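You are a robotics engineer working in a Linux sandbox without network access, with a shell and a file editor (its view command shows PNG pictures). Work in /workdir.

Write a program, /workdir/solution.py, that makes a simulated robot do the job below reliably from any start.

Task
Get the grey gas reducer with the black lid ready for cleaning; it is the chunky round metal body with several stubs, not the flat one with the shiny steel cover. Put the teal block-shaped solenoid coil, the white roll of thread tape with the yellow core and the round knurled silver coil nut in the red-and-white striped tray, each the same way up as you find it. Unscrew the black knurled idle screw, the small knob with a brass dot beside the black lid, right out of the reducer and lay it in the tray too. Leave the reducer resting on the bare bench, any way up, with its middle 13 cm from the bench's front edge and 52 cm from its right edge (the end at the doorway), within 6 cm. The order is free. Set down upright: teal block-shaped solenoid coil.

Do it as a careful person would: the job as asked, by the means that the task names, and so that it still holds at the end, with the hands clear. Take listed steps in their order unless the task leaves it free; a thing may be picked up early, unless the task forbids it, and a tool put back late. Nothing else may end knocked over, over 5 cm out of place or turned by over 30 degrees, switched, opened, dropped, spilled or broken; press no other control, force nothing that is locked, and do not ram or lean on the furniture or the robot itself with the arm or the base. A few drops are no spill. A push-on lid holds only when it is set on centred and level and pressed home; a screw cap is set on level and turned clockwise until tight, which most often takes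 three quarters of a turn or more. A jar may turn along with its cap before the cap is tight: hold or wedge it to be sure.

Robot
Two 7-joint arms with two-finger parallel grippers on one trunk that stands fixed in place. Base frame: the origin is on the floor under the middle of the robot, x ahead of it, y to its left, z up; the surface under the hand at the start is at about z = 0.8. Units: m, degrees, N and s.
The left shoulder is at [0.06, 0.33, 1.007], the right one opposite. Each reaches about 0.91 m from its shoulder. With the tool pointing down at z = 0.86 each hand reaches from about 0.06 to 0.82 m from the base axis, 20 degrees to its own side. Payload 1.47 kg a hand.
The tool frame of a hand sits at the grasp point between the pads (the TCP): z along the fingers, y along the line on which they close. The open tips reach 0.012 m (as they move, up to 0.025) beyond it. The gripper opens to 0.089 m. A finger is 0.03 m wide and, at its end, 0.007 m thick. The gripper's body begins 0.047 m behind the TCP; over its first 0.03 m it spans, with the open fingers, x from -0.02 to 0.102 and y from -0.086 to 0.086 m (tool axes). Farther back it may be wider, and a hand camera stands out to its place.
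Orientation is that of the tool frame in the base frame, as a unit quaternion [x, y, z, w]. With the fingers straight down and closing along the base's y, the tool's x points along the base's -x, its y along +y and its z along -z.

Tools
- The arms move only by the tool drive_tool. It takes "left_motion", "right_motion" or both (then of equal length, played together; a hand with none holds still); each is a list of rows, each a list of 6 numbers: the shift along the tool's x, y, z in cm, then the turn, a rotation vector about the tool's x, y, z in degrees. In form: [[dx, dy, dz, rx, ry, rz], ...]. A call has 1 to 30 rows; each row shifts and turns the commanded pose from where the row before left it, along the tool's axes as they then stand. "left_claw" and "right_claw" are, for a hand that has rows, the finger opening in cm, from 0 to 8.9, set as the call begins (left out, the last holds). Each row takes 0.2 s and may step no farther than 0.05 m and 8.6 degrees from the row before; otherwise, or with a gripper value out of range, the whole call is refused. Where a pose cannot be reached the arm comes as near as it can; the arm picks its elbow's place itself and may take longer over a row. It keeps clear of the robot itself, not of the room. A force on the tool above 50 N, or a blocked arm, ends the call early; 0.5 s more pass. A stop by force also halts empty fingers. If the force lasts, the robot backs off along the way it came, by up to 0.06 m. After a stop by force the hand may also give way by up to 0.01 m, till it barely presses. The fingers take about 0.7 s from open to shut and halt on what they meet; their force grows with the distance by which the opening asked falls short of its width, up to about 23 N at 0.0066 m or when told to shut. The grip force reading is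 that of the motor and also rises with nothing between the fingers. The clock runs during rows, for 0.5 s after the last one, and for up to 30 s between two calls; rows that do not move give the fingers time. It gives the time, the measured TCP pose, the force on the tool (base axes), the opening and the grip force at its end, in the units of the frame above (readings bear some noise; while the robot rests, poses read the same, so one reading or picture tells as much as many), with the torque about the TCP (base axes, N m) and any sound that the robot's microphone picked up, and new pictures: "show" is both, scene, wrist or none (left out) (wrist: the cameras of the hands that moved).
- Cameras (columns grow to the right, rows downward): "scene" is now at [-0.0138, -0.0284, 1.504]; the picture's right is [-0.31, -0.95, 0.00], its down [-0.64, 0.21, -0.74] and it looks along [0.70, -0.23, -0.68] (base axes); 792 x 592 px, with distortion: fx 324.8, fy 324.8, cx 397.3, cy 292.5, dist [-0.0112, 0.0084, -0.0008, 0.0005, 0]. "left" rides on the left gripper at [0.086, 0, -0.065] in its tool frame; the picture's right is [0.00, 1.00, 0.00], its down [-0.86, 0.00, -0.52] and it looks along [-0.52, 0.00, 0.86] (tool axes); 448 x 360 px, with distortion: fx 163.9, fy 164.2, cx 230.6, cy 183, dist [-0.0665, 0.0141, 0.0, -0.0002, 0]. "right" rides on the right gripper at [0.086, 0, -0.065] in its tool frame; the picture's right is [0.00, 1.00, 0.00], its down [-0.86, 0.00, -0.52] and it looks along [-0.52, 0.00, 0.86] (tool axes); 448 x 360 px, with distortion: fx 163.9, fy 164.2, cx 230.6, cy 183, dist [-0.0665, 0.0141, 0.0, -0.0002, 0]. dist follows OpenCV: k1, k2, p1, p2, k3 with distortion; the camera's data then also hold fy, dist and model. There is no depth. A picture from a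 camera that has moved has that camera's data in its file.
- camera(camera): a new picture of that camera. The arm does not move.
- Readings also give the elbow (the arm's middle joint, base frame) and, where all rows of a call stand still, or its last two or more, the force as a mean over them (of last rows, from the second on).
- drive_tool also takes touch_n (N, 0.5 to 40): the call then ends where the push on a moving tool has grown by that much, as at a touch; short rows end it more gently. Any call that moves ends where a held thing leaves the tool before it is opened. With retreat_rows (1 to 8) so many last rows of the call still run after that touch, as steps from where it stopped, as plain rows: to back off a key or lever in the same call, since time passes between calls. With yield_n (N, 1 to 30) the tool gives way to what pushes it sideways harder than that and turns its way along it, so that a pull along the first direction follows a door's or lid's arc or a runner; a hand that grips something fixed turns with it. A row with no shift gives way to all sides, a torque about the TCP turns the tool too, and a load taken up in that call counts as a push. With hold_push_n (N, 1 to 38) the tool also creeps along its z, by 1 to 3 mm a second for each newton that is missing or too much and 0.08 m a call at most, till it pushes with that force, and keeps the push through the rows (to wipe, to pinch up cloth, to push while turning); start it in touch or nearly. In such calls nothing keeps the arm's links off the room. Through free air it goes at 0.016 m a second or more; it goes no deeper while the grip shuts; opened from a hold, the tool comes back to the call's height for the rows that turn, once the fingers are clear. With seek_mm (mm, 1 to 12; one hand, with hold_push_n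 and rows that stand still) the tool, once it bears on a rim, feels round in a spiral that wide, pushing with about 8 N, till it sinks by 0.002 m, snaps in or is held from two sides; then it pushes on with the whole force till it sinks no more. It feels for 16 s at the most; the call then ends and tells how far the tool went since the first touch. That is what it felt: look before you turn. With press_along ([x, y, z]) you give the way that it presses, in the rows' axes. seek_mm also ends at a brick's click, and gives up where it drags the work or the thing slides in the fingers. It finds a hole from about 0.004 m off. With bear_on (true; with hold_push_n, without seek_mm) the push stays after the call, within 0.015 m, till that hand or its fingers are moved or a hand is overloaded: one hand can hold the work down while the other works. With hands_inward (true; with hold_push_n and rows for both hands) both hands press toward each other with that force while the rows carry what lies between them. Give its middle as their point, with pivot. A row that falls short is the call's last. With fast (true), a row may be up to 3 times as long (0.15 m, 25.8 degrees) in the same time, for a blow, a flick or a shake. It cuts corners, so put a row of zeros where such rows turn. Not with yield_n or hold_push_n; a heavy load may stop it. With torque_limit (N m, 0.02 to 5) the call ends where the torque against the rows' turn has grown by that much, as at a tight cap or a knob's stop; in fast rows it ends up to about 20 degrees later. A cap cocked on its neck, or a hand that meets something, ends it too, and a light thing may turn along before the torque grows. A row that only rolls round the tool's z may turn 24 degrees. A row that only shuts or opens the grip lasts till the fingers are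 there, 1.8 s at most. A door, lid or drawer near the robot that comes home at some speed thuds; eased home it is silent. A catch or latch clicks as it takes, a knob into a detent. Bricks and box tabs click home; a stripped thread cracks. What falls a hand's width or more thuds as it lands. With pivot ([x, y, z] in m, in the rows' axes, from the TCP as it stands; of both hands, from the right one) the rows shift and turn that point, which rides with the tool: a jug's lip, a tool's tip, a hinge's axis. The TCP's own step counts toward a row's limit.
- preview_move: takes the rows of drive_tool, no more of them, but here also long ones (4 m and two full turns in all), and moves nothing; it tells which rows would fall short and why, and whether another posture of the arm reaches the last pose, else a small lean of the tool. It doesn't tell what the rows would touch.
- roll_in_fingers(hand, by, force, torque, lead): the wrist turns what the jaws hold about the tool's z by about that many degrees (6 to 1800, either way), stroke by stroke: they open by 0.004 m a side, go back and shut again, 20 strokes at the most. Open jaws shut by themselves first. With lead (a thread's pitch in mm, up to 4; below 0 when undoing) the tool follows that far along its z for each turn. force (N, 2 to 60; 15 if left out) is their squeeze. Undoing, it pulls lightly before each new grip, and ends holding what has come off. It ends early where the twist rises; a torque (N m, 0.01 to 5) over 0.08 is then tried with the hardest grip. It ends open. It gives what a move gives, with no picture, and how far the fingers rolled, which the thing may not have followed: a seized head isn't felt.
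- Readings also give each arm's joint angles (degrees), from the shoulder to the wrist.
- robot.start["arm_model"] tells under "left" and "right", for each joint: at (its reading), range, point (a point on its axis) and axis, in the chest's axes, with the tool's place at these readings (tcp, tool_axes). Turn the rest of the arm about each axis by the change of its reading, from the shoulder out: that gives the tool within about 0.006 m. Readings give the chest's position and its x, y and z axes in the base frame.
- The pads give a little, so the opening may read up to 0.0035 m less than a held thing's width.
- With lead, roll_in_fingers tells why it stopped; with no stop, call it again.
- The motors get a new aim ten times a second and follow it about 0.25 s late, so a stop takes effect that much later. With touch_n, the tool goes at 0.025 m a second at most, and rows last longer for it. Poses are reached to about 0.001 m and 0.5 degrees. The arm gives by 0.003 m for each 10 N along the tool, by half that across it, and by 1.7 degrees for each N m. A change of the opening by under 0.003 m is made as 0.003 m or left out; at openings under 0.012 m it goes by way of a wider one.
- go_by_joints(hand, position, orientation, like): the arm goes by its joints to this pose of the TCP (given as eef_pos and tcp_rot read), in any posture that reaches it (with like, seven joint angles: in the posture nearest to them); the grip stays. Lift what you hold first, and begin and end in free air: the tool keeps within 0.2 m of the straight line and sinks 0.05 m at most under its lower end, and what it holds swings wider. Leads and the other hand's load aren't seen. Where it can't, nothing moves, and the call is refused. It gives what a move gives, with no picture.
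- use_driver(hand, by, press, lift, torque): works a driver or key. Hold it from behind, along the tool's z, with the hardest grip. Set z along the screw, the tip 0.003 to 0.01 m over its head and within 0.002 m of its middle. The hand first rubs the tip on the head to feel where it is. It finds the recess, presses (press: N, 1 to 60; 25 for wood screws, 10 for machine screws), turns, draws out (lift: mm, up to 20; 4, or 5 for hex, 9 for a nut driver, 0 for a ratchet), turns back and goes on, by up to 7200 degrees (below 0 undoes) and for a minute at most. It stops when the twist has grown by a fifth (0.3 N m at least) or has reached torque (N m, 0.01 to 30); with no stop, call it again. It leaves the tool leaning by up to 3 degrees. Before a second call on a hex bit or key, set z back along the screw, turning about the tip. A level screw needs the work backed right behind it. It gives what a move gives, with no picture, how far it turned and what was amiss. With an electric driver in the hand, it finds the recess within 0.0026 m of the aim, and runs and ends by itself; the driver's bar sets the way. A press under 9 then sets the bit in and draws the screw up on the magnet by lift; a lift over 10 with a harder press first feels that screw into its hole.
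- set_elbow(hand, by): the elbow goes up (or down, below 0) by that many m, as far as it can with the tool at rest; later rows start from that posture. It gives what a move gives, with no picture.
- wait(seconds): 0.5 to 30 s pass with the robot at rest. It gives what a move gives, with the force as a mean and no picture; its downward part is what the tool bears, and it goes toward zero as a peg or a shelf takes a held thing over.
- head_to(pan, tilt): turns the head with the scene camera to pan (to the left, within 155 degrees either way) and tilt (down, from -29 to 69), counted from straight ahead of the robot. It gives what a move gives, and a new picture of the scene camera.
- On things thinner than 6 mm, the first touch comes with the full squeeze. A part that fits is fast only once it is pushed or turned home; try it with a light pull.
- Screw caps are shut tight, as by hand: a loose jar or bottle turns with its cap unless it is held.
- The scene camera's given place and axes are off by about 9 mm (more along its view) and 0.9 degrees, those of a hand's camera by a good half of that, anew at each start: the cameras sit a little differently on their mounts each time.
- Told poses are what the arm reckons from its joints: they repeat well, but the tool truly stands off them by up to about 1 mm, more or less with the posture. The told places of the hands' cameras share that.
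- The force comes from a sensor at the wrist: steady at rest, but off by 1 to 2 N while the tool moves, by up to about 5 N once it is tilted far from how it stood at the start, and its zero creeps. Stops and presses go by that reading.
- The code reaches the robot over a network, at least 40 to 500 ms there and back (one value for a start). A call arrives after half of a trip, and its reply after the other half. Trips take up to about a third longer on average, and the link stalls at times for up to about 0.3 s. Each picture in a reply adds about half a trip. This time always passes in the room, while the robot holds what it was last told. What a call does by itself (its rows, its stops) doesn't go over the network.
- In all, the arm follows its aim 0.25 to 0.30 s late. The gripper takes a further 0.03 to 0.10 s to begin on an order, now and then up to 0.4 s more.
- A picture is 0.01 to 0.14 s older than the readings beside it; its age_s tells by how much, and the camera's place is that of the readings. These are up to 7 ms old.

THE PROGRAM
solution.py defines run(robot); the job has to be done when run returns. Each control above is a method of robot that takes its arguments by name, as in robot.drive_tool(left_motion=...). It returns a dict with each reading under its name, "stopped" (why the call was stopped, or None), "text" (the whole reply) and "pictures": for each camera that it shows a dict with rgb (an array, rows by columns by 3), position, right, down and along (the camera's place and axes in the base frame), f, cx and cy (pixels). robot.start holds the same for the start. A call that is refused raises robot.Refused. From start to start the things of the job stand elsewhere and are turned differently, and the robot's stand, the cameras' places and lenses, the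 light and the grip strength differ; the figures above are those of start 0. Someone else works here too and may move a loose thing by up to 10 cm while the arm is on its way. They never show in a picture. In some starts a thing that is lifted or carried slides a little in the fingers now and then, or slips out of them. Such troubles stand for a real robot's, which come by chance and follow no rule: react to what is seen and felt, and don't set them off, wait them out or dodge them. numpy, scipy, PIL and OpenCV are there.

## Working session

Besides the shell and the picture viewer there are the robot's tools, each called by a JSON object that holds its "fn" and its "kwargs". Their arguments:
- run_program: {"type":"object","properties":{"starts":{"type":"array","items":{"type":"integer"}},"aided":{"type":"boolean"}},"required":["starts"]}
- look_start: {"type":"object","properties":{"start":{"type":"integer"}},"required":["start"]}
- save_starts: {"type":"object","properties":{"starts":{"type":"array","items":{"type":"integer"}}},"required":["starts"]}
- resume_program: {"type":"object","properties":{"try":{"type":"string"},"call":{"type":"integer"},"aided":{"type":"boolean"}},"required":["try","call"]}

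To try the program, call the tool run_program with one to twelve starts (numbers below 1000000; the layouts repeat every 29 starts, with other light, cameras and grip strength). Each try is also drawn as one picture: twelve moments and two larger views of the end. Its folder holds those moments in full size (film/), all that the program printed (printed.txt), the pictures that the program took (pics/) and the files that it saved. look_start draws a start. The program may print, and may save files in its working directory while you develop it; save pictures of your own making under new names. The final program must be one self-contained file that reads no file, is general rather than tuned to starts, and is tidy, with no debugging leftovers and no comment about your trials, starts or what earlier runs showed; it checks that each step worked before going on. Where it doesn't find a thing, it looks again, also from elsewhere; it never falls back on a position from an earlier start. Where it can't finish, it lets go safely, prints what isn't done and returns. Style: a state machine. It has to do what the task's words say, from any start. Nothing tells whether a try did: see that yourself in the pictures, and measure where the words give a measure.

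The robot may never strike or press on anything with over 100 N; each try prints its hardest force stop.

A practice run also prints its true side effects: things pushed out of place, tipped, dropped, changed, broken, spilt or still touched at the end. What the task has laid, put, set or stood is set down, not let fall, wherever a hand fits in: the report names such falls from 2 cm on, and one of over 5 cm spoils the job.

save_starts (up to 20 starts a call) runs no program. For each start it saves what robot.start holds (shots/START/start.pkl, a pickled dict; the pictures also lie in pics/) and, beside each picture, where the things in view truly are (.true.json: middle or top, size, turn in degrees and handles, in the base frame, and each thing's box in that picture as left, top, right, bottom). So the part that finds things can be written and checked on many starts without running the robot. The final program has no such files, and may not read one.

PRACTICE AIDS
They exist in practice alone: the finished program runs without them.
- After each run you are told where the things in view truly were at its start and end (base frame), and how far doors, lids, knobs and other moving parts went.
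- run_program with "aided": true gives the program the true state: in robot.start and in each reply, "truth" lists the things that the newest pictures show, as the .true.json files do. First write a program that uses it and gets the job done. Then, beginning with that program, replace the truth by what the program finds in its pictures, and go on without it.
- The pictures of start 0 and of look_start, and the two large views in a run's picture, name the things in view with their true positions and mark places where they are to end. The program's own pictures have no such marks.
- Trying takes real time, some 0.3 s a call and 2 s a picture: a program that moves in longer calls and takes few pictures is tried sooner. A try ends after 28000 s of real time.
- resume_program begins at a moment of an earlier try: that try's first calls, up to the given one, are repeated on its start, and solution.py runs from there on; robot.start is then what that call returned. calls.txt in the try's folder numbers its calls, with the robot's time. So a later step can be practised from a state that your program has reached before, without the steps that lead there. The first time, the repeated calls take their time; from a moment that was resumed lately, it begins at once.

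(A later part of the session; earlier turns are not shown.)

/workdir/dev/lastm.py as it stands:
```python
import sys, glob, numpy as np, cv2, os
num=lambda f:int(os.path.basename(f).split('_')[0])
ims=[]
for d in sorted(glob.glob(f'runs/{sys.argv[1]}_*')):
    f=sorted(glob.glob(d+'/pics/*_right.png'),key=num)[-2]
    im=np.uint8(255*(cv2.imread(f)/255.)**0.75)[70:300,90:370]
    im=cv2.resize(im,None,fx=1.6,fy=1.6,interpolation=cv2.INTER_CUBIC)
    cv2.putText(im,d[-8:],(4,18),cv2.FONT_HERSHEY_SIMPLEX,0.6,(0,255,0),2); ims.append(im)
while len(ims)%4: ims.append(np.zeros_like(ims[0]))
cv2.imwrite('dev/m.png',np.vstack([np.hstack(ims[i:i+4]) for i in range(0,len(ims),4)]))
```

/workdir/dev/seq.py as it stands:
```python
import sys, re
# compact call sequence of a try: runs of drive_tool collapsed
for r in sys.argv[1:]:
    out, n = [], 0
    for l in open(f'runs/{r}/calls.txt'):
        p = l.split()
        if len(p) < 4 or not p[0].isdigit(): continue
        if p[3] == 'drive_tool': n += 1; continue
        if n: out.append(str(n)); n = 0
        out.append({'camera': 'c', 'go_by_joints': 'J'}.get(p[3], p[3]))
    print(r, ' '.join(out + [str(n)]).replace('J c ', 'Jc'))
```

View /workdir/dev/m.png

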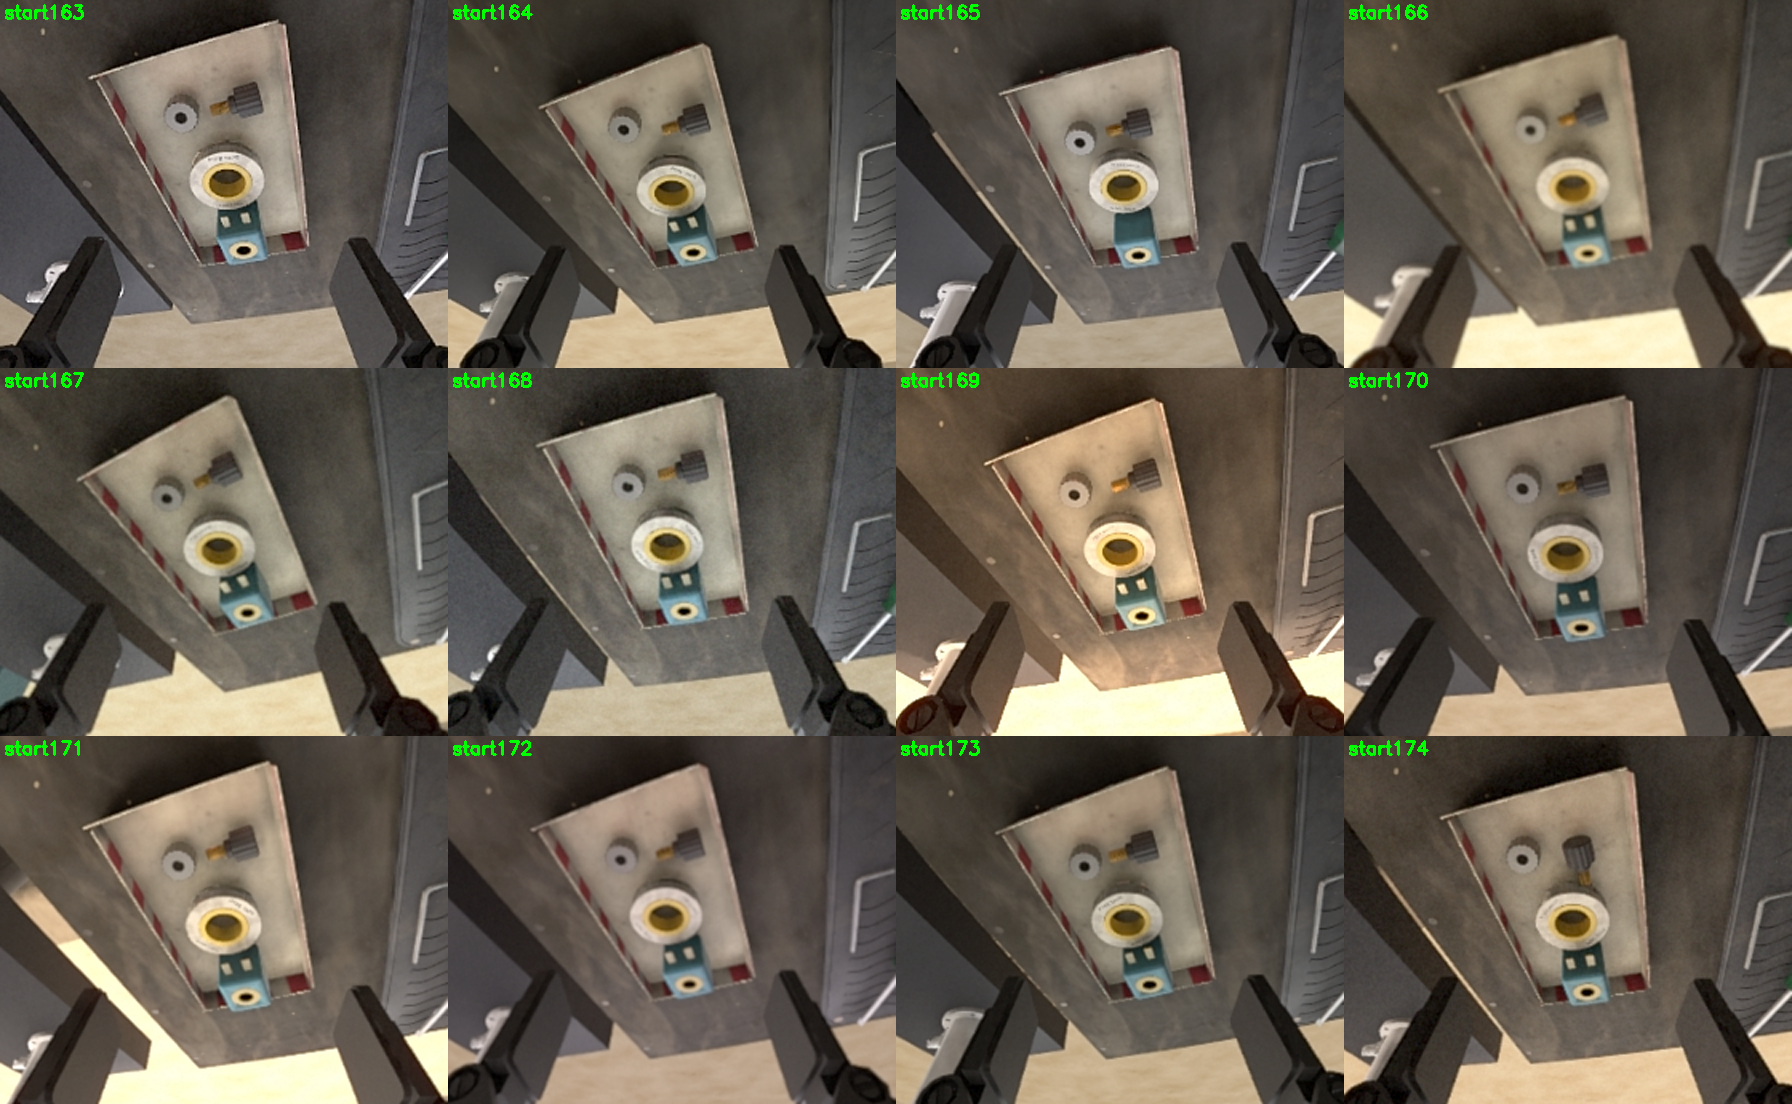

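{"fn": "run_program", "kwargs": {"starts": [175,176,177,178,179,180,181,182,183,184,185,186]}}

```text
start 175: the program ran to its end; ended at 671 s after 350 calls; force stops 0; side effects: none; picture: runs/080_start175/film.png
truly, at the start (base frame, m): teal solenoid coil middle [0.645, -0.002, 0.825], turned -125.0 degrees; striped card tray top [0.46, -0.07, 0.802], turned -90.0 degrees; thread tape spool middle [0.62, 0.134, 0.813], turned -114.0 degrees; knurled coil nut middle [0.705, -0.06, 0.811], turned -90.0 degrees; black-lidded gas reducer middle [0.783, 0.082, 0.857], turned 168.0 degrees; bench front strip top [0.46, 0.28, 0.8], turned -90.0 degrees; striped card tray middle [0.46, -0.07, 0.81], turned -90.0 degrees; hex key middle [0.625, -0.131, 0.807], turned -88.0 degrees
truly, at the end (base frame, m): teal solenoid coil middle [0.461, -0.115, 0.824], turned -180.0 degrees; striped card tray top [0.46, -0.07, 0.802], turned -90.0 degrees; thread tape spool middle [0.46, -0.068, 0.812], turned 6.0 degrees; knurled coil nut middle [0.446, -0.011, 0.81], turned -16.0 degrees; black-lidded gas reducer middle [0.462, 0.171, 0.852], turned -178.0 degrees; bench front strip top [0.46, 0.28, 0.8], turned -90.0 degrees; cotton waste wad middle [0.672, 0.758, 0.82]
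truly, parts that move: pliers jaw turns from 0 (shut) to 32 (open) degrees: 0 at the start, 0 to 0 on the way, 0 at the end

start 176: the program ran to its end; ended at 653 s after 358 calls; force stops 0; side effects: none; picture: runs/080_start176/film.png
truly, at the start (base frame, m): teal solenoid coil middle [0.595, -0.052, 0.825], turned -125.0 degrees; striped card tray top [0.41, -0.12, 0.802], turned -90.0 degrees; thread tape spool middle [0.572, 0.027, 0.813], turned 75.0 degrees; knurled coil nut middle [0.655, -0.11, 0.811], turned -90.0 degrees; black-lidded gas reducer middle [0.733, 0.032, 0.857], turned 168.0 degrees; bench front strip top [0.41, 0.23, 0.8], turned -90.0 degrees; striped card tray middle [0.41, -0.12, 0.81], turned -90.0 degrees; black knurled idle screw middle [0.657, 0.019, 0.912], turned 168.0 degrees; hex key middle [0.575, -0.181, 0.807], turned -88.0 degrees
truly, at the end (base frame, m): teal solenoid coil middle [0.413, -0.182, 0.824], turned 0.0 degrees; striped card tray top [0.41, -0.12, 0.802], turned -90.0 degrees; thread tape spool middle [0.413, -0.119, 0.812], turned 132.0 degrees; knurled coil nut middle [0.394, -0.071, 0.81], turned -13.0 degrees; black-lidded gas reducer middle [0.415, 0.122, 0.852], turned -177.0 degrees; bench front strip top [0.41, 0.23, 0.8], turned -90.0 degrees; cotton waste wad middle [0.622, 0.708, 0.82]
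truly, parts that move: pliers jaw turns from 0 (shut) to 32 (open) degrees: 0 at the start, 0 to 0 on the way, 0 at the end

start 177: the program ran to its end; ended at 687 s after 358 calls; force stops 0; side effects: none; picture: runs/080_start177/film.png
truly, at the start (base frame, m): teal solenoid coil middle [0.645, -0.052, 0.825], turned -125.0 degrees; striped card tray top [0.46, -0.12, 0.802], turned -90.0 degrees; thread tape spool middle [0.627, 0.063, 0.813], turned 78.0 degrees; knurled coil nut middle [0.705, -0.11, 0.811], turned -90.0 degrees; black-lidded gas reducer middle [0.783, 0.032, 0.857], turned 168.0 degrees; bench front strip top [0.46, 0.23, 0.8], turned -90.0 degrees; striped card tray middle [0.46, -0.12, 0.81], turned -90.0 degrees; hex key middle [0.625, -0.181, 0.807], turned -88.0 degrees; green screwdriver middle [0.662, -0.266, 0.817], turned -107.0 degrees; black knurled idle screw middle [0.707, 0.019, 0.912], turned 168.0 degrees
truly, at the end (base frame, m): teal solenoid coil middle [0.46, -0.171, 0.824], turned -90.0 degrees; striped card tray top [0.46, -0.12, 0.802], turned -90.0 degrees; thread tape spool middle [0.463, -0.119, 0.812], turned 97.0 degrees; knurled coil nut middle [0.449, -0.066, 0.81], turned -89.0 degrees; black-lidded gas reducer middle [0.462, 0.121, 0.852], turned -178.0 degrees; bench front strip top [0.46, 0.23, 0.8], turned -90.0 degrees; cotton waste wad middle [0.672, 0.708, 0.82]
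truly, parts that move: pliers jaw turns from 0 (shut) to 32 (open) degrees: 0 at the start, 0 to 0 on the way, 0 at the end

start 178: the program ran to its end; ended at 867 s after 462 calls; force stops 0; side effects: none; picture: runs/080_start178/film.png
truly, at the start (base frame, m): teal solenoid coil middle [0.595, -0.052, 0.825], turned -125.0 degrees; striped card tray top [0.41, -0.12, 0.802], turned -90.0 degrees; thread tape spool middle [0.567, 0.086, 0.813], turned 172.0 degrees; knurled coil nut middle [0.655, -0.11, 0.811], turned -90.0 degrees; black-lidded gas reducer middle [0.733, 0.032, 0.857], turned 168.0 degrees; bench front strip top [0.41, 0.23, 0.8], turned -90.0 degrees; striped card tray middle [0.41, -0.12, 0.81], turned -90.0 degrees; hex key middle [0.575, -0.181, 0.807], turned -88.0 degrees; black knurled idle screw middle [0.657, 0.019, 0.912], turned 168.0 degrees; green screwdriver middle [0.612, -0.266, 0.817], turned -107.0 degrees
truly, at the end (base frame, m): teal solenoid coil middle [0.412, -0.168, 0.824], turned 180.0 degrees; striped card tray top [0.41, -0.12, 0.802], turned -90.0 degrees; thread tape spool middle [0.409, -0.118, 0.812], turned -48.0 degrees; knurled coil nut middle [0.398, -0.073, 0.81], turned 150.0 degrees; black-lidded gas reducer middle [0.407, 0.121, 0.852], turned -177.0 degrees; bench front strip top [0.41, 0.23, 0.8], turned -90.0 degrees; cotton waste wad middle [0.622, 0.708, 0.82]
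truly, parts that move: pliers jaw turns from 0 (shut) to 32 (open) degrees: 0 at the start, 0 to 0 on the way, 0 at the end

start 179: the program ran to its end; ended at 782 s after 362 calls; force stops 0; side effects: none; picture: runs/080_start179/film.png
truly, at the start (base frame, m): teal solenoid coil middle [0.595, -0.102, 0.825], turned -125.0 degrees; striped card tray top [0.41, -0.17, 0.802], turned -90.0 degrees; thread tape spool middle [0.571, 0.049, 0.813], turned -84.0 degrees; knurled coil nut middle [0.655, -0.16, 0.811], turned -90.0 degrees; black-lidded gas reducer middle [0.733, -0.018, 0.857], turned 168.0 degrees; bench front strip top [0.41, 0.18, 0.8], turned -90.0 degrees; striped card tray middle [0.41, -0.17, 0.81], turned -90.0 degrees; black knurled idle screw middle [0.657, -0.031, 0.912], turned 168.0 degrees; hex key middle [0.575, -0.231, 0.807], turned -88.0 degrees; green screwdriver middle [0.612, -0.316, 0.817], turned -107.0 degrees
truly, at the end (base frame, m): teal solenoid coil middle [0.414, -0.216, 0.824], turned 180.0 degrees; striped card tray top [0.409, -0.17, 0.802], turned -90.0 degrees; thread tape spool middle [0.413, -0.168, 0.812], turned -56.0 degrees; knurled coil nut middle [0.399, -0.112, 0.81], turned -104.0 degrees; black-lidded gas reducer middle [0.412, 0.071, 0.852], turned -177.0 degrees; bench front strip top [0.41, 0.18, 0.8], turned -90.0 degrees; cotton waste wad middle [0.622, 0.658, 0.82]
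truly, parts that move: pliers jaw turns from 0 (shut) to 32 (open) degrees: 0 at the start, 0 to 0 on the way, 0 at the end

start 180: the program ran to its end; ended at 682 s after 353 calls; force stops 0; side effects: none; picture: runs/080_start180/film.png
truly, at the start (base frame, m): teal solenoid coil middle [0.545, -0.102, 0.825], turned -125.0 degrees; striped card tray top [0.36, -0.17, 0.802], turned -90.0 degrees; thread tape spool middle [0.524, 0.076, 0.813], turned 95.0 degrees; knurled coil nut middle [0.605, -0.16, 0.811], turned -90.0 degrees; black-lidded gas reducer middle [0.683, -0.018, 0.857], turned 168.0 degrees; bench front strip top [0.36, 0.18, 0.8], turned -90.0 degrees; black knurled idle screw middle [0.607, -0.031, 0.912], turned 168.0 degrees; striped card tray middle [0.36, -0.17, 0.81], turned -90.0 degrees; hex key middle [0.525, -0.231, 0.807], turned -88.0 degrees; green screwdriver middle [0.562, -0.316, 0.817], turned -107.0 degrees
truly, at the end (base frame, m): teal solenoid coil middle [0.361, -0.218, 0.824], turned -90.0 degrees; striped card tray top [0.36, -0.17, 0.802], turned -90.0 degrees; thread tape spool middle [0.363, -0.168, 0.812], turned 95.0 degrees; knurled coil nut middle [0.35, -0.112, 0.81], turned -91.0 degrees; black-lidded gas reducer middle [0.364, 0.072, 0.852], turned -179.0 degrees; bench front strip top [0.36, 0.18, 0.8], turned -90.0 degrees; cotton waste wad middle [0.572, 0.658, 0.82]; probe rod middle [0.734, 0.675, 0.806], slid to -0.0 (shut -0.085, open 0.0); blue jar lid middle [0.705, -0.412, 0.813], turned -90.0 degrees
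truly, parts that move: probe rod slides from -85 (shut) to 0 (open) mm: -0 at the start, -0 to -0 on the way, -0 at the end; pliers jaw turns from 0 (shut) to 32 (open) degrees: 0 at the start, 0 to 0 on the way, 0 at the end

start 181: the program ran to its end; ended at 610 s after 341 calls; force stops 0; side effects: none; picture: runs/080_start181/film.png
truly, at the start (base frame, m): teal solenoid coil middle [0.595, -0.052, 0.825], turned -125.0 degrees; striped card tray top [0.41, -0.12, 0.802], turned -90.0 degrees; thread tape spool middle [0.57, 0.122, 0.813], turned -63.0 degrees; knurled coil nut middle [0.655, -0.11, 0.811], turned -90.0 degrees; black-lidded gas reducer middle [0.733, 0.032, 0.857], turned 168.0 degrees; bench front strip top [0.41, 0.23, 0.8], turned -90.0 degrees; striped card tray middle [0.41, -0.12, 0.81], turned -90.0 degrees; hex key middle [0.575, -0.181, 0.807], turned -88.0 degrees; black knurled idle screw middle [0.657, 0.019, 0.912], turned 168.0 degrees; green screwdriver middle [0.612, -0.266, 0.817], turned -107.0 degrees
truly, at the end (base frame, m): teal solenoid coil middle [0.41, -0.166, 0.824], turned -180.0 degrees; striped card tray top [0.41, -0.12, 0.802], turned -90.0 degrees; thread tape spool middle [0.41, -0.118, 0.812], turned -62.0 degrees; knurled coil nut middle [0.396, -0.066, 0.81], turned -92.0 degrees; black-lidded gas reducer middle [0.405, 0.122, 0.852], turned -177.0 degrees; bench front strip top [0.41, 0.23, 0.8], turned -90.0 degrees; cotton waste wad middle [0.622, 0.708, 0.82]
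truly, parts that move: pliers jaw turns from 0 (shut) to 32 (open) degrees: 0 at the start, 0 to 0 on the way, 0 at the end

start 182: the program ran to its end; ended at 737 s after 390 calls; force stops 0; side effects: none; picture: runs/080_start182/film.png
truly, at the start (base frame, m): teal solenoid coil middle [0.595, -0.052, 0.825], turned -125.0 degrees; striped card tray top [0.41, -0.12, 0.802], turned -90.0 degrees; thread tape spool middle [0.57, 0.055, 0.813], turned -15.0 degrees; knurled coil nut middle [0.655, -0.11, 0.811], turned -90.0 degrees; black-lidded gas reducer middle [0.733, 0.032, 0.857], turned 168.0 degrees; bench front strip top [0.41, 0.23, 0.8], turned -90.0 degrees; striped card tray middle [0.41, -0.12, 0.81], turned -90.0 degrees; black knurled idle screw middle [0.657, 0.019, 0.912], turned 168.0 degrees; hex key middle [0.575, -0.181, 0.807], turned -88.0 degrees; green screwdriver middle [0.612, -0.266, 0.817], turned -107.0 degrees
truly, at the end (base frame, m): teal solenoid coil middle [0.414, -0.17, 0.824], turned 180.0 degrees; striped card tray top [0.41, -0.12, 0.802], turned -90.0 degrees; thread tape spool middle [0.413, -0.119, 0.812], turned -2.0 degrees; knurled coil nut middle [0.399, -0.062, 0.81], turned -104.0 degrees; black-lidded gas reducer middle [0.413, 0.122, 0.852], turned -177.0 degrees; bench front strip top [0.41, 0.23, 0.8], turned -90.0 degrees; cotton waste wad middle [0.622, 0.708, 0.82]
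truly, parts that move: pliers jaw turns from 0 (shut) to 32 (open) degrees: 0 at the start, 0 to 0 on the way, 0 at the end

start 183: the program ran to its end; ended at 730 s after 342 calls; force stops 0; side effects: none; picture: runs/080_start183/film.png
truly, at the start (base frame, m): teal solenoid coil middle [0.545, -0.052, 0.825], turned -125.0 degrees; striped card tray top [0.36, -0.12, 0.802], turned -90.0 degrees; thread tape spool middle [0.531, 0.036, 0.813], turned 76.0 degrees; knurled coil nut middle [0.605, -0.11, 0.811], turned -90.0 degrees; black-lidded gas reducer middle [0.683, 0.032, 0.857], turned 168.0 degrees; bench front strip top [0.36, 0.23, 0.8], turned -90.0 degrees; black knurled idle screw middle [0.607, 0.019, 0.912], turned 168.0 degrees; striped card tray middle [0.36, -0.12, 0.81], turned -90.0 degrees; floral cloth middle [0.668, 0.378, 0.804], its own corners [[0.484, 0.584, 0.801], [0.499, 0.17, 0.801], [0.843, 0.17, 0.801], [0.827, 0.594, 0.801]], 84% lying open; hex key middle [0.525, -0.181, 0.807], turned -88.0 degrees; green screwdriver middle [0.562, -0.266, 0.817], turned -107.0 degrees
truly, at the end (base frame, m): teal solenoid coil middle [0.364, -0.165, 0.824], turned -180.0 degrees; striped card tray top [0.36, -0.12, 0.802], turned -90.0 degrees; thread tape spool middle [0.362, -0.118, 0.812], turned 77.0 degrees; knurled coil nut middle [0.349, -0.063, 0.81], turned -104.0 degrees; black-lidded gas reducer middle [0.359, 0.121, 0.852], turned -177.0 degrees; bench front strip top [0.36, 0.23, 0.8], turned -90.0 degrees; cotton waste wad middle [0.572, 0.708, 0.82]; floral cloth middle [0.668, 0.378, 0.804], its own corners [[0.484, 0.584, 0.801], [0.499, 0.17, 0.801], [0.843, 0.17, 0.801], [0.827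, 0.594, 0.801]], 84% lying open; probe rod middle [0.734, 0.725, 0.806], slid to -0.0 (shut -0.085, open 0.0)
truly, parts that move: probe rod slides from -85 (shut) to 0 (open) mm: -0 at the start, -0 to -0 on the way, -0 at the end; pliers jaw turns from 0 (shut) to 32 (open) degrees: 0 at the start, 0 to 0 on the way, 0 at the end

start 184: the program ran to its end; ended at 664 s after 349 calls; force stops 0; side effects: none; picture: runs/080_start184/film.png
truly, at the start (base frame, m): teal solenoid coil middle [0.645, -0.002, 0.825], turned -125.0 degrees; striped card tray top [0.46, -0.07, 0.802], turned -90.0 degrees; thread tape spool middle [0.623, 0.074, 0.813], turned -2.0 degrees; knurled coil nut middle [0.705, -0.06, 0.811], turned -90.0 degrees; black-lidded gas reducer middle [0.783, 0.082, 0.857], turned 168.0 degrees; bench front strip top [0.46, 0.28, 0.8], turned -90.0 degrees; striped card tray middle [0.46, -0.07, 0.81], turned -90.0 degrees; hex key middle [0.625, -0.131, 0.807], turned -88.0 degrees
truly, at the end (base frame, m): teal solenoid coil middle [0.462, -0.115, 0.824], turned 179.0 degrees; striped card tray top [0.46, -0.07, 0.802], turned -90.0 degrees; thread tape spool middle [0.46, -0.068, 0.812], turned 159.0 degrees; knurled coil nut middle [0.447, -0.012, 0.81], turned -90.0 degrees; black-lidded gas reducer middle [0.459, 0.169, 0.852], turned -177.0 degrees; bench front strip top [0.46, 0.28, 0.8], turned -90.0 degrees; cotton waste wad middle [0.672, 0.758, 0.82]
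truly, parts that move: pliers jaw turns from 0 (shut) to 32 (open) degrees: 0 at the start, 0 to 0 on the way, 0 at the end

start 185: the program ran to its end; ended at 677 s after 364 calls; force stops 0; side effects: none; picture: runs/080_start185/film.png
truly, at the start (base frame, m): teal solenoid coil middle [0.595, -0.052, 0.825], turned -125.0 degrees; striped card tray top [0.41, -0.12, 0.802], turned -90.0 degrees; thread tape spool middle [0.577, 0.097, 0.813], turned -81.0 degrees; knurled coil nut middle [0.655, -0.11, 0.811], turned -90.0 degrees; black-lidded gas reducer middle [0.733, 0.032, 0.857], turned 168.0 degrees; bench front strip top [0.41, 0.23, 0.8], turned -90.0 degrees; striped card tray middle [0.41, -0.12, 0.81], turned -90.0 degrees; hex key middle [0.575, -0.181, 0.807], turned -88.0 degrees; black knurled idle screw middle [0.657, 0.019, 0.912], turned 168.0 degrees
truly, at the end (base frame, m): teal solenoid coil middle [0.413, -0.17, 0.824], turned 179.0 degrees; striped card tray top [0.41, -0.12, 0.802], turned -90.0 degrees; thread tape spool middle [0.413, -0.119, 0.812], turned -32.0 degrees; knurled coil nut middle [0.399, -0.063, 0.81], turned -91.0 degrees; black-lidded gas reducer middle [0.411, 0.122, 0.852], turned -177.0 degrees; bench front strip top [0.41, 0.23, 0.8], turned -90.0 degrees; cotton waste wad middle [0.622, 0.708, 0.82]
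truly, parts that move: pliers jaw turns from 0 (shut) to 32 (open) degrees: 0 at the start, 0 to 0 on the way, 0 at the end

start 186: the program ran to its end; ended at 612 s after 343 calls; force stops 0; side effects: none; picture: runs/080_start186/film.png
truly, at the start (base frame, m): teal solenoid coil middle [0.595, -0.052, 0.825], turned -125.0 degrees; striped card tray top [0.41, -0.12, 0.802], turned -90.0 degrees; thread tape spool middle [0.569, 0.051, 0.813], turned -171.0 degrees; knurled coil nut middle [0.655, -0.11, 0.811], turned -90.0 degrees; black-lidded gas reducer middle [0.733, 0.032, 0.857], turned 168.0 degrees; bench front strip top [0.41, 0.23, 0.8], turned -90.0 degrees; striped card tray middle [0.41, -0.12, 0.81], turned -90.0 degrees; black knurled idle screw middle [0.657, 0.019, 0.912], turned 168.0 degrees; hex key middle [0.575, -0.181, 0.807], turned -88.0 degrees; green screwdriver middle [0.612, -0.266, 0.817], turned -107.0 degrees
truly, at the end (base frame, m): teal solenoid coil middle [0.411, -0.166, 0.824], turned -180.0 degrees; striped card tray top [0.41, -0.12, 0.802], turned -90.0 degrees; thread tape spool middle [0.412, -0.12, 0.812], turned -159.0 degrees; knurled coil nut middle [0.398, -0.062, 0.81], turned -104.0 degrees; black-lidded gas reducer middle [0.413, 0.124, 0.852], turned -178.0 degrees; bench front strip top [0.41, 0.23, 0.8], turned -90.0 degrees; cotton waste wad middle [0.622, 0.708, 0.82]
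truly, parts that move: pliers jaw turns from 0 (shut) to 32 (open) degrees: 0 at the start, 0 to 0 on the way, 0 at the end
```

```bash
cd /workdir && python3 dev/lastm.py 080; cat runs/080_*/printed.txt; python3 dev/seq.py $(ls runs | grep ^080_) | sed 's/J JcJcJcJcJcJcJcJcJcJc//'; ls runs/080_start178; sed -n 20,45p runs/080_start178/calls.txt | cut -c1-200
```

```text
080_start175 1 c 1 c 5 c 3 c 2 c 1 c 4 c 3 c 1 c 1 c 2 c 1 c 1 c 1 c 2 c 1 c 5 c 3 c 1 c 1 c 1 c 2 c 177 c 1 c 1 c 2 c 30 c 3 c 1 c 1 c 1 c 1 c 17 c 1 c 1 c 1 c 2 c 1 c 1 c 1 c 1 J 1
080_start176 2 c 1 c 3 c 1 c 1 c 1 c 2 c 1 c 5 c 3 c 1 c 1 c 4 c 3 c 1 c 1 c 1 c 2 c 177 c 1 c 1 c 2 c 36 c 3 c 1 c 1 c 1 c 1 c 18 c 2 c 1 c 4 c 3 c 1 c 1 c 1 c 2 c 1 J 1 c 1 c 1 c 1
080_start177 1 c 1 c 4 c 3 c 2 c 1 c 2 c 1 c 1 c 1 c 1 c 1 c 4 c 3 c 2 c 1 c 4 c 3 c 2 c 1 c 1 c 2 c 177 c 1 c 1 c 2 c 36 c 3 c 1 c 1 c 1 c 1 c 17 c 1 c 1 J 2 c 1 c 2 c 1 c 1 J 1 c 1 c 1
080_start178 2 c 1 c 8 c 1 c 1 c 1 c 1 c 1 c 7 c 1 c 1 c 1 c 1 c 1 c 5 c 3 c 2 c 1 c 7 c 1 c 1 c 1 c 1 c 1 c 4 c 3 c 1 c 1 c 7 c 1 c 1 c 1 c 2 c 1 c 7 c 1 c 1 c 1 c 1 c 1 c 7 c 1 c 1 c 1 c 1 c 1 c 4 c 3 c 1 c 1 c 1 c 1 c 1 c 1 c 1 c 2 c 177 c 1 c 1 c 2 c 35 c 3 c 1 c 1 c 1 c 1 c 17 c 1 c 1 J 2 c 1 c 2 c 1 J 1 c 1 c 1 c 1
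080_start179 2 c 1 c 4 c 3 c 2 c 1 c 7 c 1 c 1 c 1 c 1 c 1 c 4 c 3 c 1 c 1 c 4 c 3 c 2 c 1 c 1 c 2 c 177 c 1 c 1 c 2 c 35 c 3 c 1 c 1 c 1 c 1 c 17 c 1 c 1 J 2 c 1 c 2 J 1 c 1 c 1 c 1 c 1
080_start180 1 c 1 c 4 c 3 c 1 c 1 c 2 c 1 c 1 c 1 c 1 c 1 c 4 c 3 c 2 c 1 c 4 c 3 c 2 c 1 c 1 c 2 c 177 c 1 c 1 c 2 c 35 c 3 c 1 c 1 c 1 c 1 c 17 c 1 c 1 J 1 c 1 c 2 c 1 c 1 c 1 c 1
080_start181 1 c 1 c 4 c 3 c 1 c 1 c 4 c 3 c 1 c 1 c 4 c 3 c 2 c 1 c 1 c 2 c 177 c 1 c 1 c 2 c 35 c 3 c 1 c 1 c 1 c 1 c 17 c 1 c 1 J 1 c 1 c 2 c 1 J 1 c 1 c 1 c 1
080_start182 1 c 1 c 4 c 3 c 2 c 1 c 4 c 3 c 1 c 1 c 4 c 3 c 2 c 1 c 1 c 2 c 177 c 1 c 1 c 2 c 4 c 1 c 1 c 1 c 1 c 1 c 6 c 1 c 1 c 1 c 1 c 1 c 2 c 4 c 1 c 1 c 1 c 1 c 1 c 32 c 3 c 1 c 1 c 1 c 1 c 17 c 1 c 1 J 2 c 1 c 2 c 1 J 1 c 1 c 1 c 1
080_start183 2 c 1 c 4 c 3 c 2 c 1 c 4 c 3 c 1 c 1 c 4 c 3 c 2 c 1 c 1 c 2 c 177 c 1 c 1 c 2 c 35 c 3 c 1 c 1 c 1 c 1 c 17 c 1 c 1 J 2 c 1 c 2 c 1 c 1 c 1 c 1
080_start184 1 c 1 c 3 c 1 c 1 c 1 c 1 c 1 c 5 c 3 c 2 c 1 c 4 c 3 c 1 c 1 c 4 c 3 c 2 c 1 c 1 c 2 c 177 c 1 c 1 c 2 c 31 c 3 c 1 c 1 c 1 c 1 c 17 c 1 c 1 c 1 c 2 c 1 c 1 c 1 c 1
080_start185 2 c 1 c 4 c 3 c 2 c 1 c 7 c 1 c 1 c 1 c 2 c 1 c 4 c 3 c 1 c 1 c 4 c 3 c 2 c 1 c 1 c 2 c 177 c 1 c 1 c 2 c 36 c 3 c 1 c 1 c 1 c 1 c 17 c 1 c 1 J 2 c 1 c 2 c 1 J 1 c 1 c 1 c 1
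080_start186 1 c 1 c 4 c 3 c 2 c 1 c 4 c 3 c 1 c 1 c 4 c 3 c 2 c 1 c 1 c 2 c 177 c 1 c 1 c 2 c 35 c 3 c 1 c 1 c 1 c 1 c 17 c 1 c 1 J 2 c 1 c 2 c 1 J 1 c 1 c 1 c 1
calls.txt
film
film.png
pics
printed.txt
solution.py
20 23.1 s go_by_joints
21 23.3 s camera
22 60.3 s drive_tool
23 62.5 s drive_tool
24 62.6 s camera
25 64.0 s drive_tool
26 64.0 s camera
27 65.1 s drive_tool
28 67.5 s drive_tool
29 70.3 s drive_tool
30 73.8 s drive_tool
31 75.6 s drive_tool
32 77.2 s drive_tool
33 83.9 s drive_tool
34 85.3 s drive_tool
35 85.4 s camera
36 88.9 s drive_tool
37 89.0 s camera
38 92.5 s drive_tool
39 92.5 s camera
40 96.0 s drive_tool
41 96.1 s camera
42 104.1 s drive_tool
43 104.2 s camera
44 105.4 s drive_tool
45 105.5 s camera
```

View /workdir/dev/m.png

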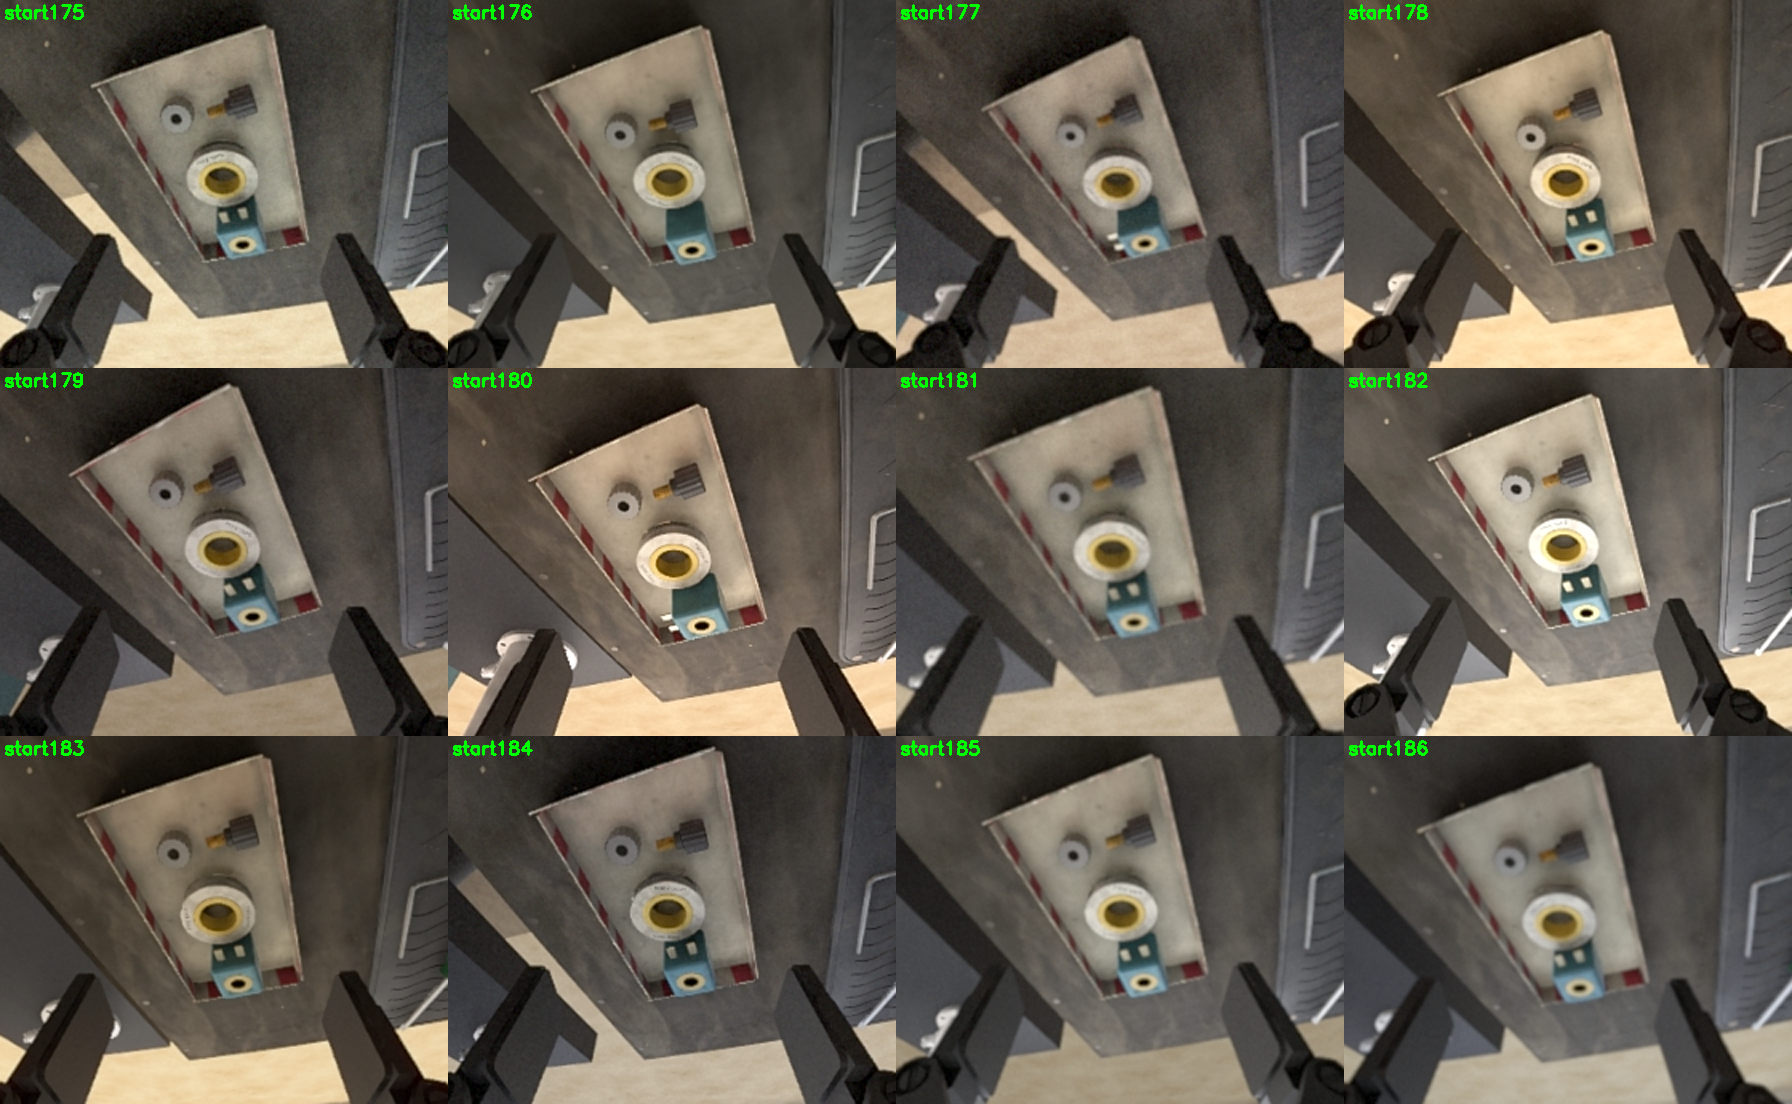

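```bash
cd /workdir && ls runs/080_start182/pics | head -70 | tr '\n' ' '; cat > dev/evm.py <<'EOF'
import sys, glob, numpy as np, cv2, os
# rows of pictures: RUN:first:last (index among the camera calls)
num=lambda f:int(os.path.basename(f).split('_')[0])
rows=[]
for a in sys.argv[1:]:
    r,*idx=a.split(':')
    fs=sorted(glob.glob(f'runs/{r}/pics/*_right.png'),key=num)
    ims=[]
    for i in map(int,idx):
        im=cv2.resize(np.uint8(255*(cv2.imread(fs[i])/255.)**0.7),(310,249),interpolation=cv2.INTER_AREA)
        cv2.putText(im,r[-3:]+' '+str(i),(4,16),cv2.FONT_HERSHEY_SIMPLEX,0.55,(0,255,0),1); ims.append(im)
    while len(ims)<6: ims.append(np.zeros_like(ims[0]))
    rows.append(np.hstack(ims))
cv2.imwrite('dev/m.png',np.vstack(rows))
EOF
python3 - <<'EOF'
for r in ('079_start163','079_start164','079_start165','079_start174','080_start178','080_start179','080_start182','080_start185'):
    out,n,k=[],[],0; last=0
    for l in open(f'runs/{r}/calls.txt'):
        p=l.split()
        if len(p)<4 or not p[0].isdigit(): continue
        t=float(p[1])
        if p[3]=='camera':
            k+=1
            if 4<=len(n)<=45: out.append(f'[before pic {k}: call {p[0]} '+' '.join('%.1f'%d for d in n[-9:])+']')
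            n=[]
        elif p[3]=='drive_tool': n.append(t-last)
        last=t
    print(r,*out,sep='\n   ')
EOF
```

```text
000_left.json 000_left.png 000_right.json 000_right.png 000_scene.json 000_scene.png 004_right.json 004_right.png 006_right.json 006_right.png 008_right.json 008_right.png 011_right.json 011_right.png 013_right.json 013_right.png 015_right.json 015_right.png 018_right.json 018_right.png 020_right.json 020_right.png 022_right.json 022_right.png 025_right.json 025_right.png 028_right.json 028_right.png 030_right.json 030_right.png 036_right.json 036_right.png 041_right.json 041_right.png 045_right.json 045_right.png 047_right.json 047_right.png 054_right.json 054_right.png 059_right.json 059_right.png 062_right.json 062_right.png 064_right.json 064_right.png 070_right.json 070_right.png 075_right.json 075_right.png 079_right.json 079_right.png 081_right.json 081_right.png 083_right.json 083_right.png 087_right.json 087_right.png 285_right.json 285_right.png 287_right.json 287_right.png 290_right.json 290_right.png 293_right.json 293_right.png 298_right.json 298_right.png 300_right.json 300_right.png 079_start163
   [before pic 13: call 31 1.1 2.4 2.2 5.0]
   [before pic 17: call 45 1.2 3.4 2.2 6.3]
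   [before pic 21: call 58 1.1 2.2 2.0 5.3]
   [before pic 31: call 293 2.0 1.5 2.2 1.8 1.8 1.8 1.8 2.1 5.5]
   [before pic 37: call 311 1.5 4.7 1.9 1.8 3.2]
   [before pic 44: call 341 1.4 2.3 2.2 1.5 1.5 1.5 2.8 3.3 2.3]
079_start164
   [before pic 13: call 31 1.0 2.3 2.1 5.0]
   [before pic 17: call 45 0.9 3.4 2.1 6.2]
   [before pic 21: call 61 0.9 2.2 2.0 4.6 1.9 1.7 1.6]
   [before pic 27: call 76 1.2 2.1 2.1 5.2]
   [before pic 37: call 311 1.9 1.5 1.9 1.7 1.7 1.7 1.7 1.7 5.3]
   [before pic 43: call 341 1.3 1.3 1.3 2.1 1.3 1.4 2.9 3.6 2.1]
079_start165
   [before pic 19: call 48 1.0 3.3 1.9 2.9 2.0 1.7 3.0]
   [before pic 25: call 64 1.0 3.4 2.1 7.5 1.1]
   [before pic 29: call 77 1.0 2.1 1.9 5.6]
   [before pic 39: call 311 1.9 1.3 1.9 1.7 1.8 1.7 1.7 1.9 5.4]
   [before pic 45: call 342 2.1 2.1 1.3 1.3 1.3 1.1 3.1 2.8 2.2]
   [before pic 48: call 352 1.0 2.3 2.1 5.3]
079_start174
   [before pic 13: call 31 1.7 2.4 2.0 4.9]
   [before pic 17: call 45 1.0 3.3 2.0 6.4]
   [before pic 21: call 58 1.0 2.1 2.1 5.5]
   [before pic 31: call 298 1.7 1.7 1.6 1.9 4.3 1.9 1.7 6.7 3.5]
   [before pic 37: call 313 1.1 2.4 2.1 6.5]
   [before pic 43: call 343 1.3 1.3 1.3 2.0 1.3 1.3 2.9 3.1 2.1]
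080_start178
   [before pic 13: call 35 1.1 2.4 2.8 3.5 1.8 1.6 6.7 1.4]
   [before pic 19: call 53 0.8 2.3 2.0 3.3 2.1 1.6 4.4]
   [before pic 25: call 69 0.9 2.2 1.8 7.4 2.1]
   [before pic 29: call 86 0.8 3.3 2.0 4.5 1.8 1.6 3.1]
   [before pic 35: call 101 0.9 3.5 1.8 4.3]
   [before pic 39: call 117 0.9 2.0 2.0 2.4 1.8 1.6 1.6]
   [before pic 45: call 136 0.9 2.0 1.8 3.8 1.8 1.7 1.2]
   [before pic 51: call 154 0.9 2.0 2.1 3.2 1.8 1.6 3.1]
   [before pic 57: call 169 0.8 2.0 2.0 7.5]
   [before pic 71: call 411 1.8 1.2 1.8 1.6 1.6 1.6 1.6 1.7 5.1]
   [before pic 77: call 441 1.2 2.0 1.2 1.2 2.0 1.2 2.5 2.6 2.0]
080_start179
   [before pic 13: call 31 1.3 2.4 2.4 5.6]
   [before pic 17: call 48 1.2 3.6 2.0 5.2 2.1 1.9 3.1]
   [before pic 23: call 63 1.5 3.5 2.3 7.0]
   [before pic 27: call 76 1.3 2.6 2.2 5.5]
   [before pic 37: call 311 2.1 1.4 2.1 2.0 1.9 1.8 1.9 1.9 5.4]
   [before pic 43: call 341 1.5 2.3 1.4 1.5 2.3 1.5 2.8 2.9 2.3]
080_start182
   [before pic 13: call 30 0.9 2.2 2.1 4.7]
   [before pic 17: call 44 0.9 3.3 1.8 6.3]
   [before pic 21: call 57 0.9 2.1 2.0 5.2]
   [before pic 31: call 261 2.9 2.7 1.7 2.9]
   [before pic 37: call 278 2.9 1.6 3.0 1.8 2.4 3.7]
   [before pic 44: call 296 3.1 1.8 1.6 3.0]
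   [before pic 50: call 339 1.8 1.2 2.0 1.7 1.6 1.7 1.6 1.8 5.2]
   [before pic 56: call 369 1.3 1.4 1.4 2.1 1.2 1.3 2.8 2.6 2.1]
080_start185
   [before pic 13: call 31 0.8 2.2 1.9 5.1]
   [before pic 17: call 48 0.9 3.2 2.0 4.6 1.8 1.7 2.8]
   [before pic 23: call 64 0.9 3.2 2.0 4.3]
   [before pic 27: call 77 0.9 2.0 2.1 5.1]
   [before pic 37: call 313 1.8 1.2 2.0 1.7 1.6 1.6 1.6 1.8 5.2]
   [before pic 43: call 343 1.3 2.1 1.2 1.4 1.4 2.0 2.8 3.1 2.0]
```

```bash
cd /workdir && python3 dev/evm.py 079_start163:35:36:37:38:39:43 079_start174:30:31:32:33:34:36 080_start182:30:31:32:37:44:49 080_start178:38:39:45:51:58:59 079_start165:11:12:13:18:19:20
```

```text
(no output)
```

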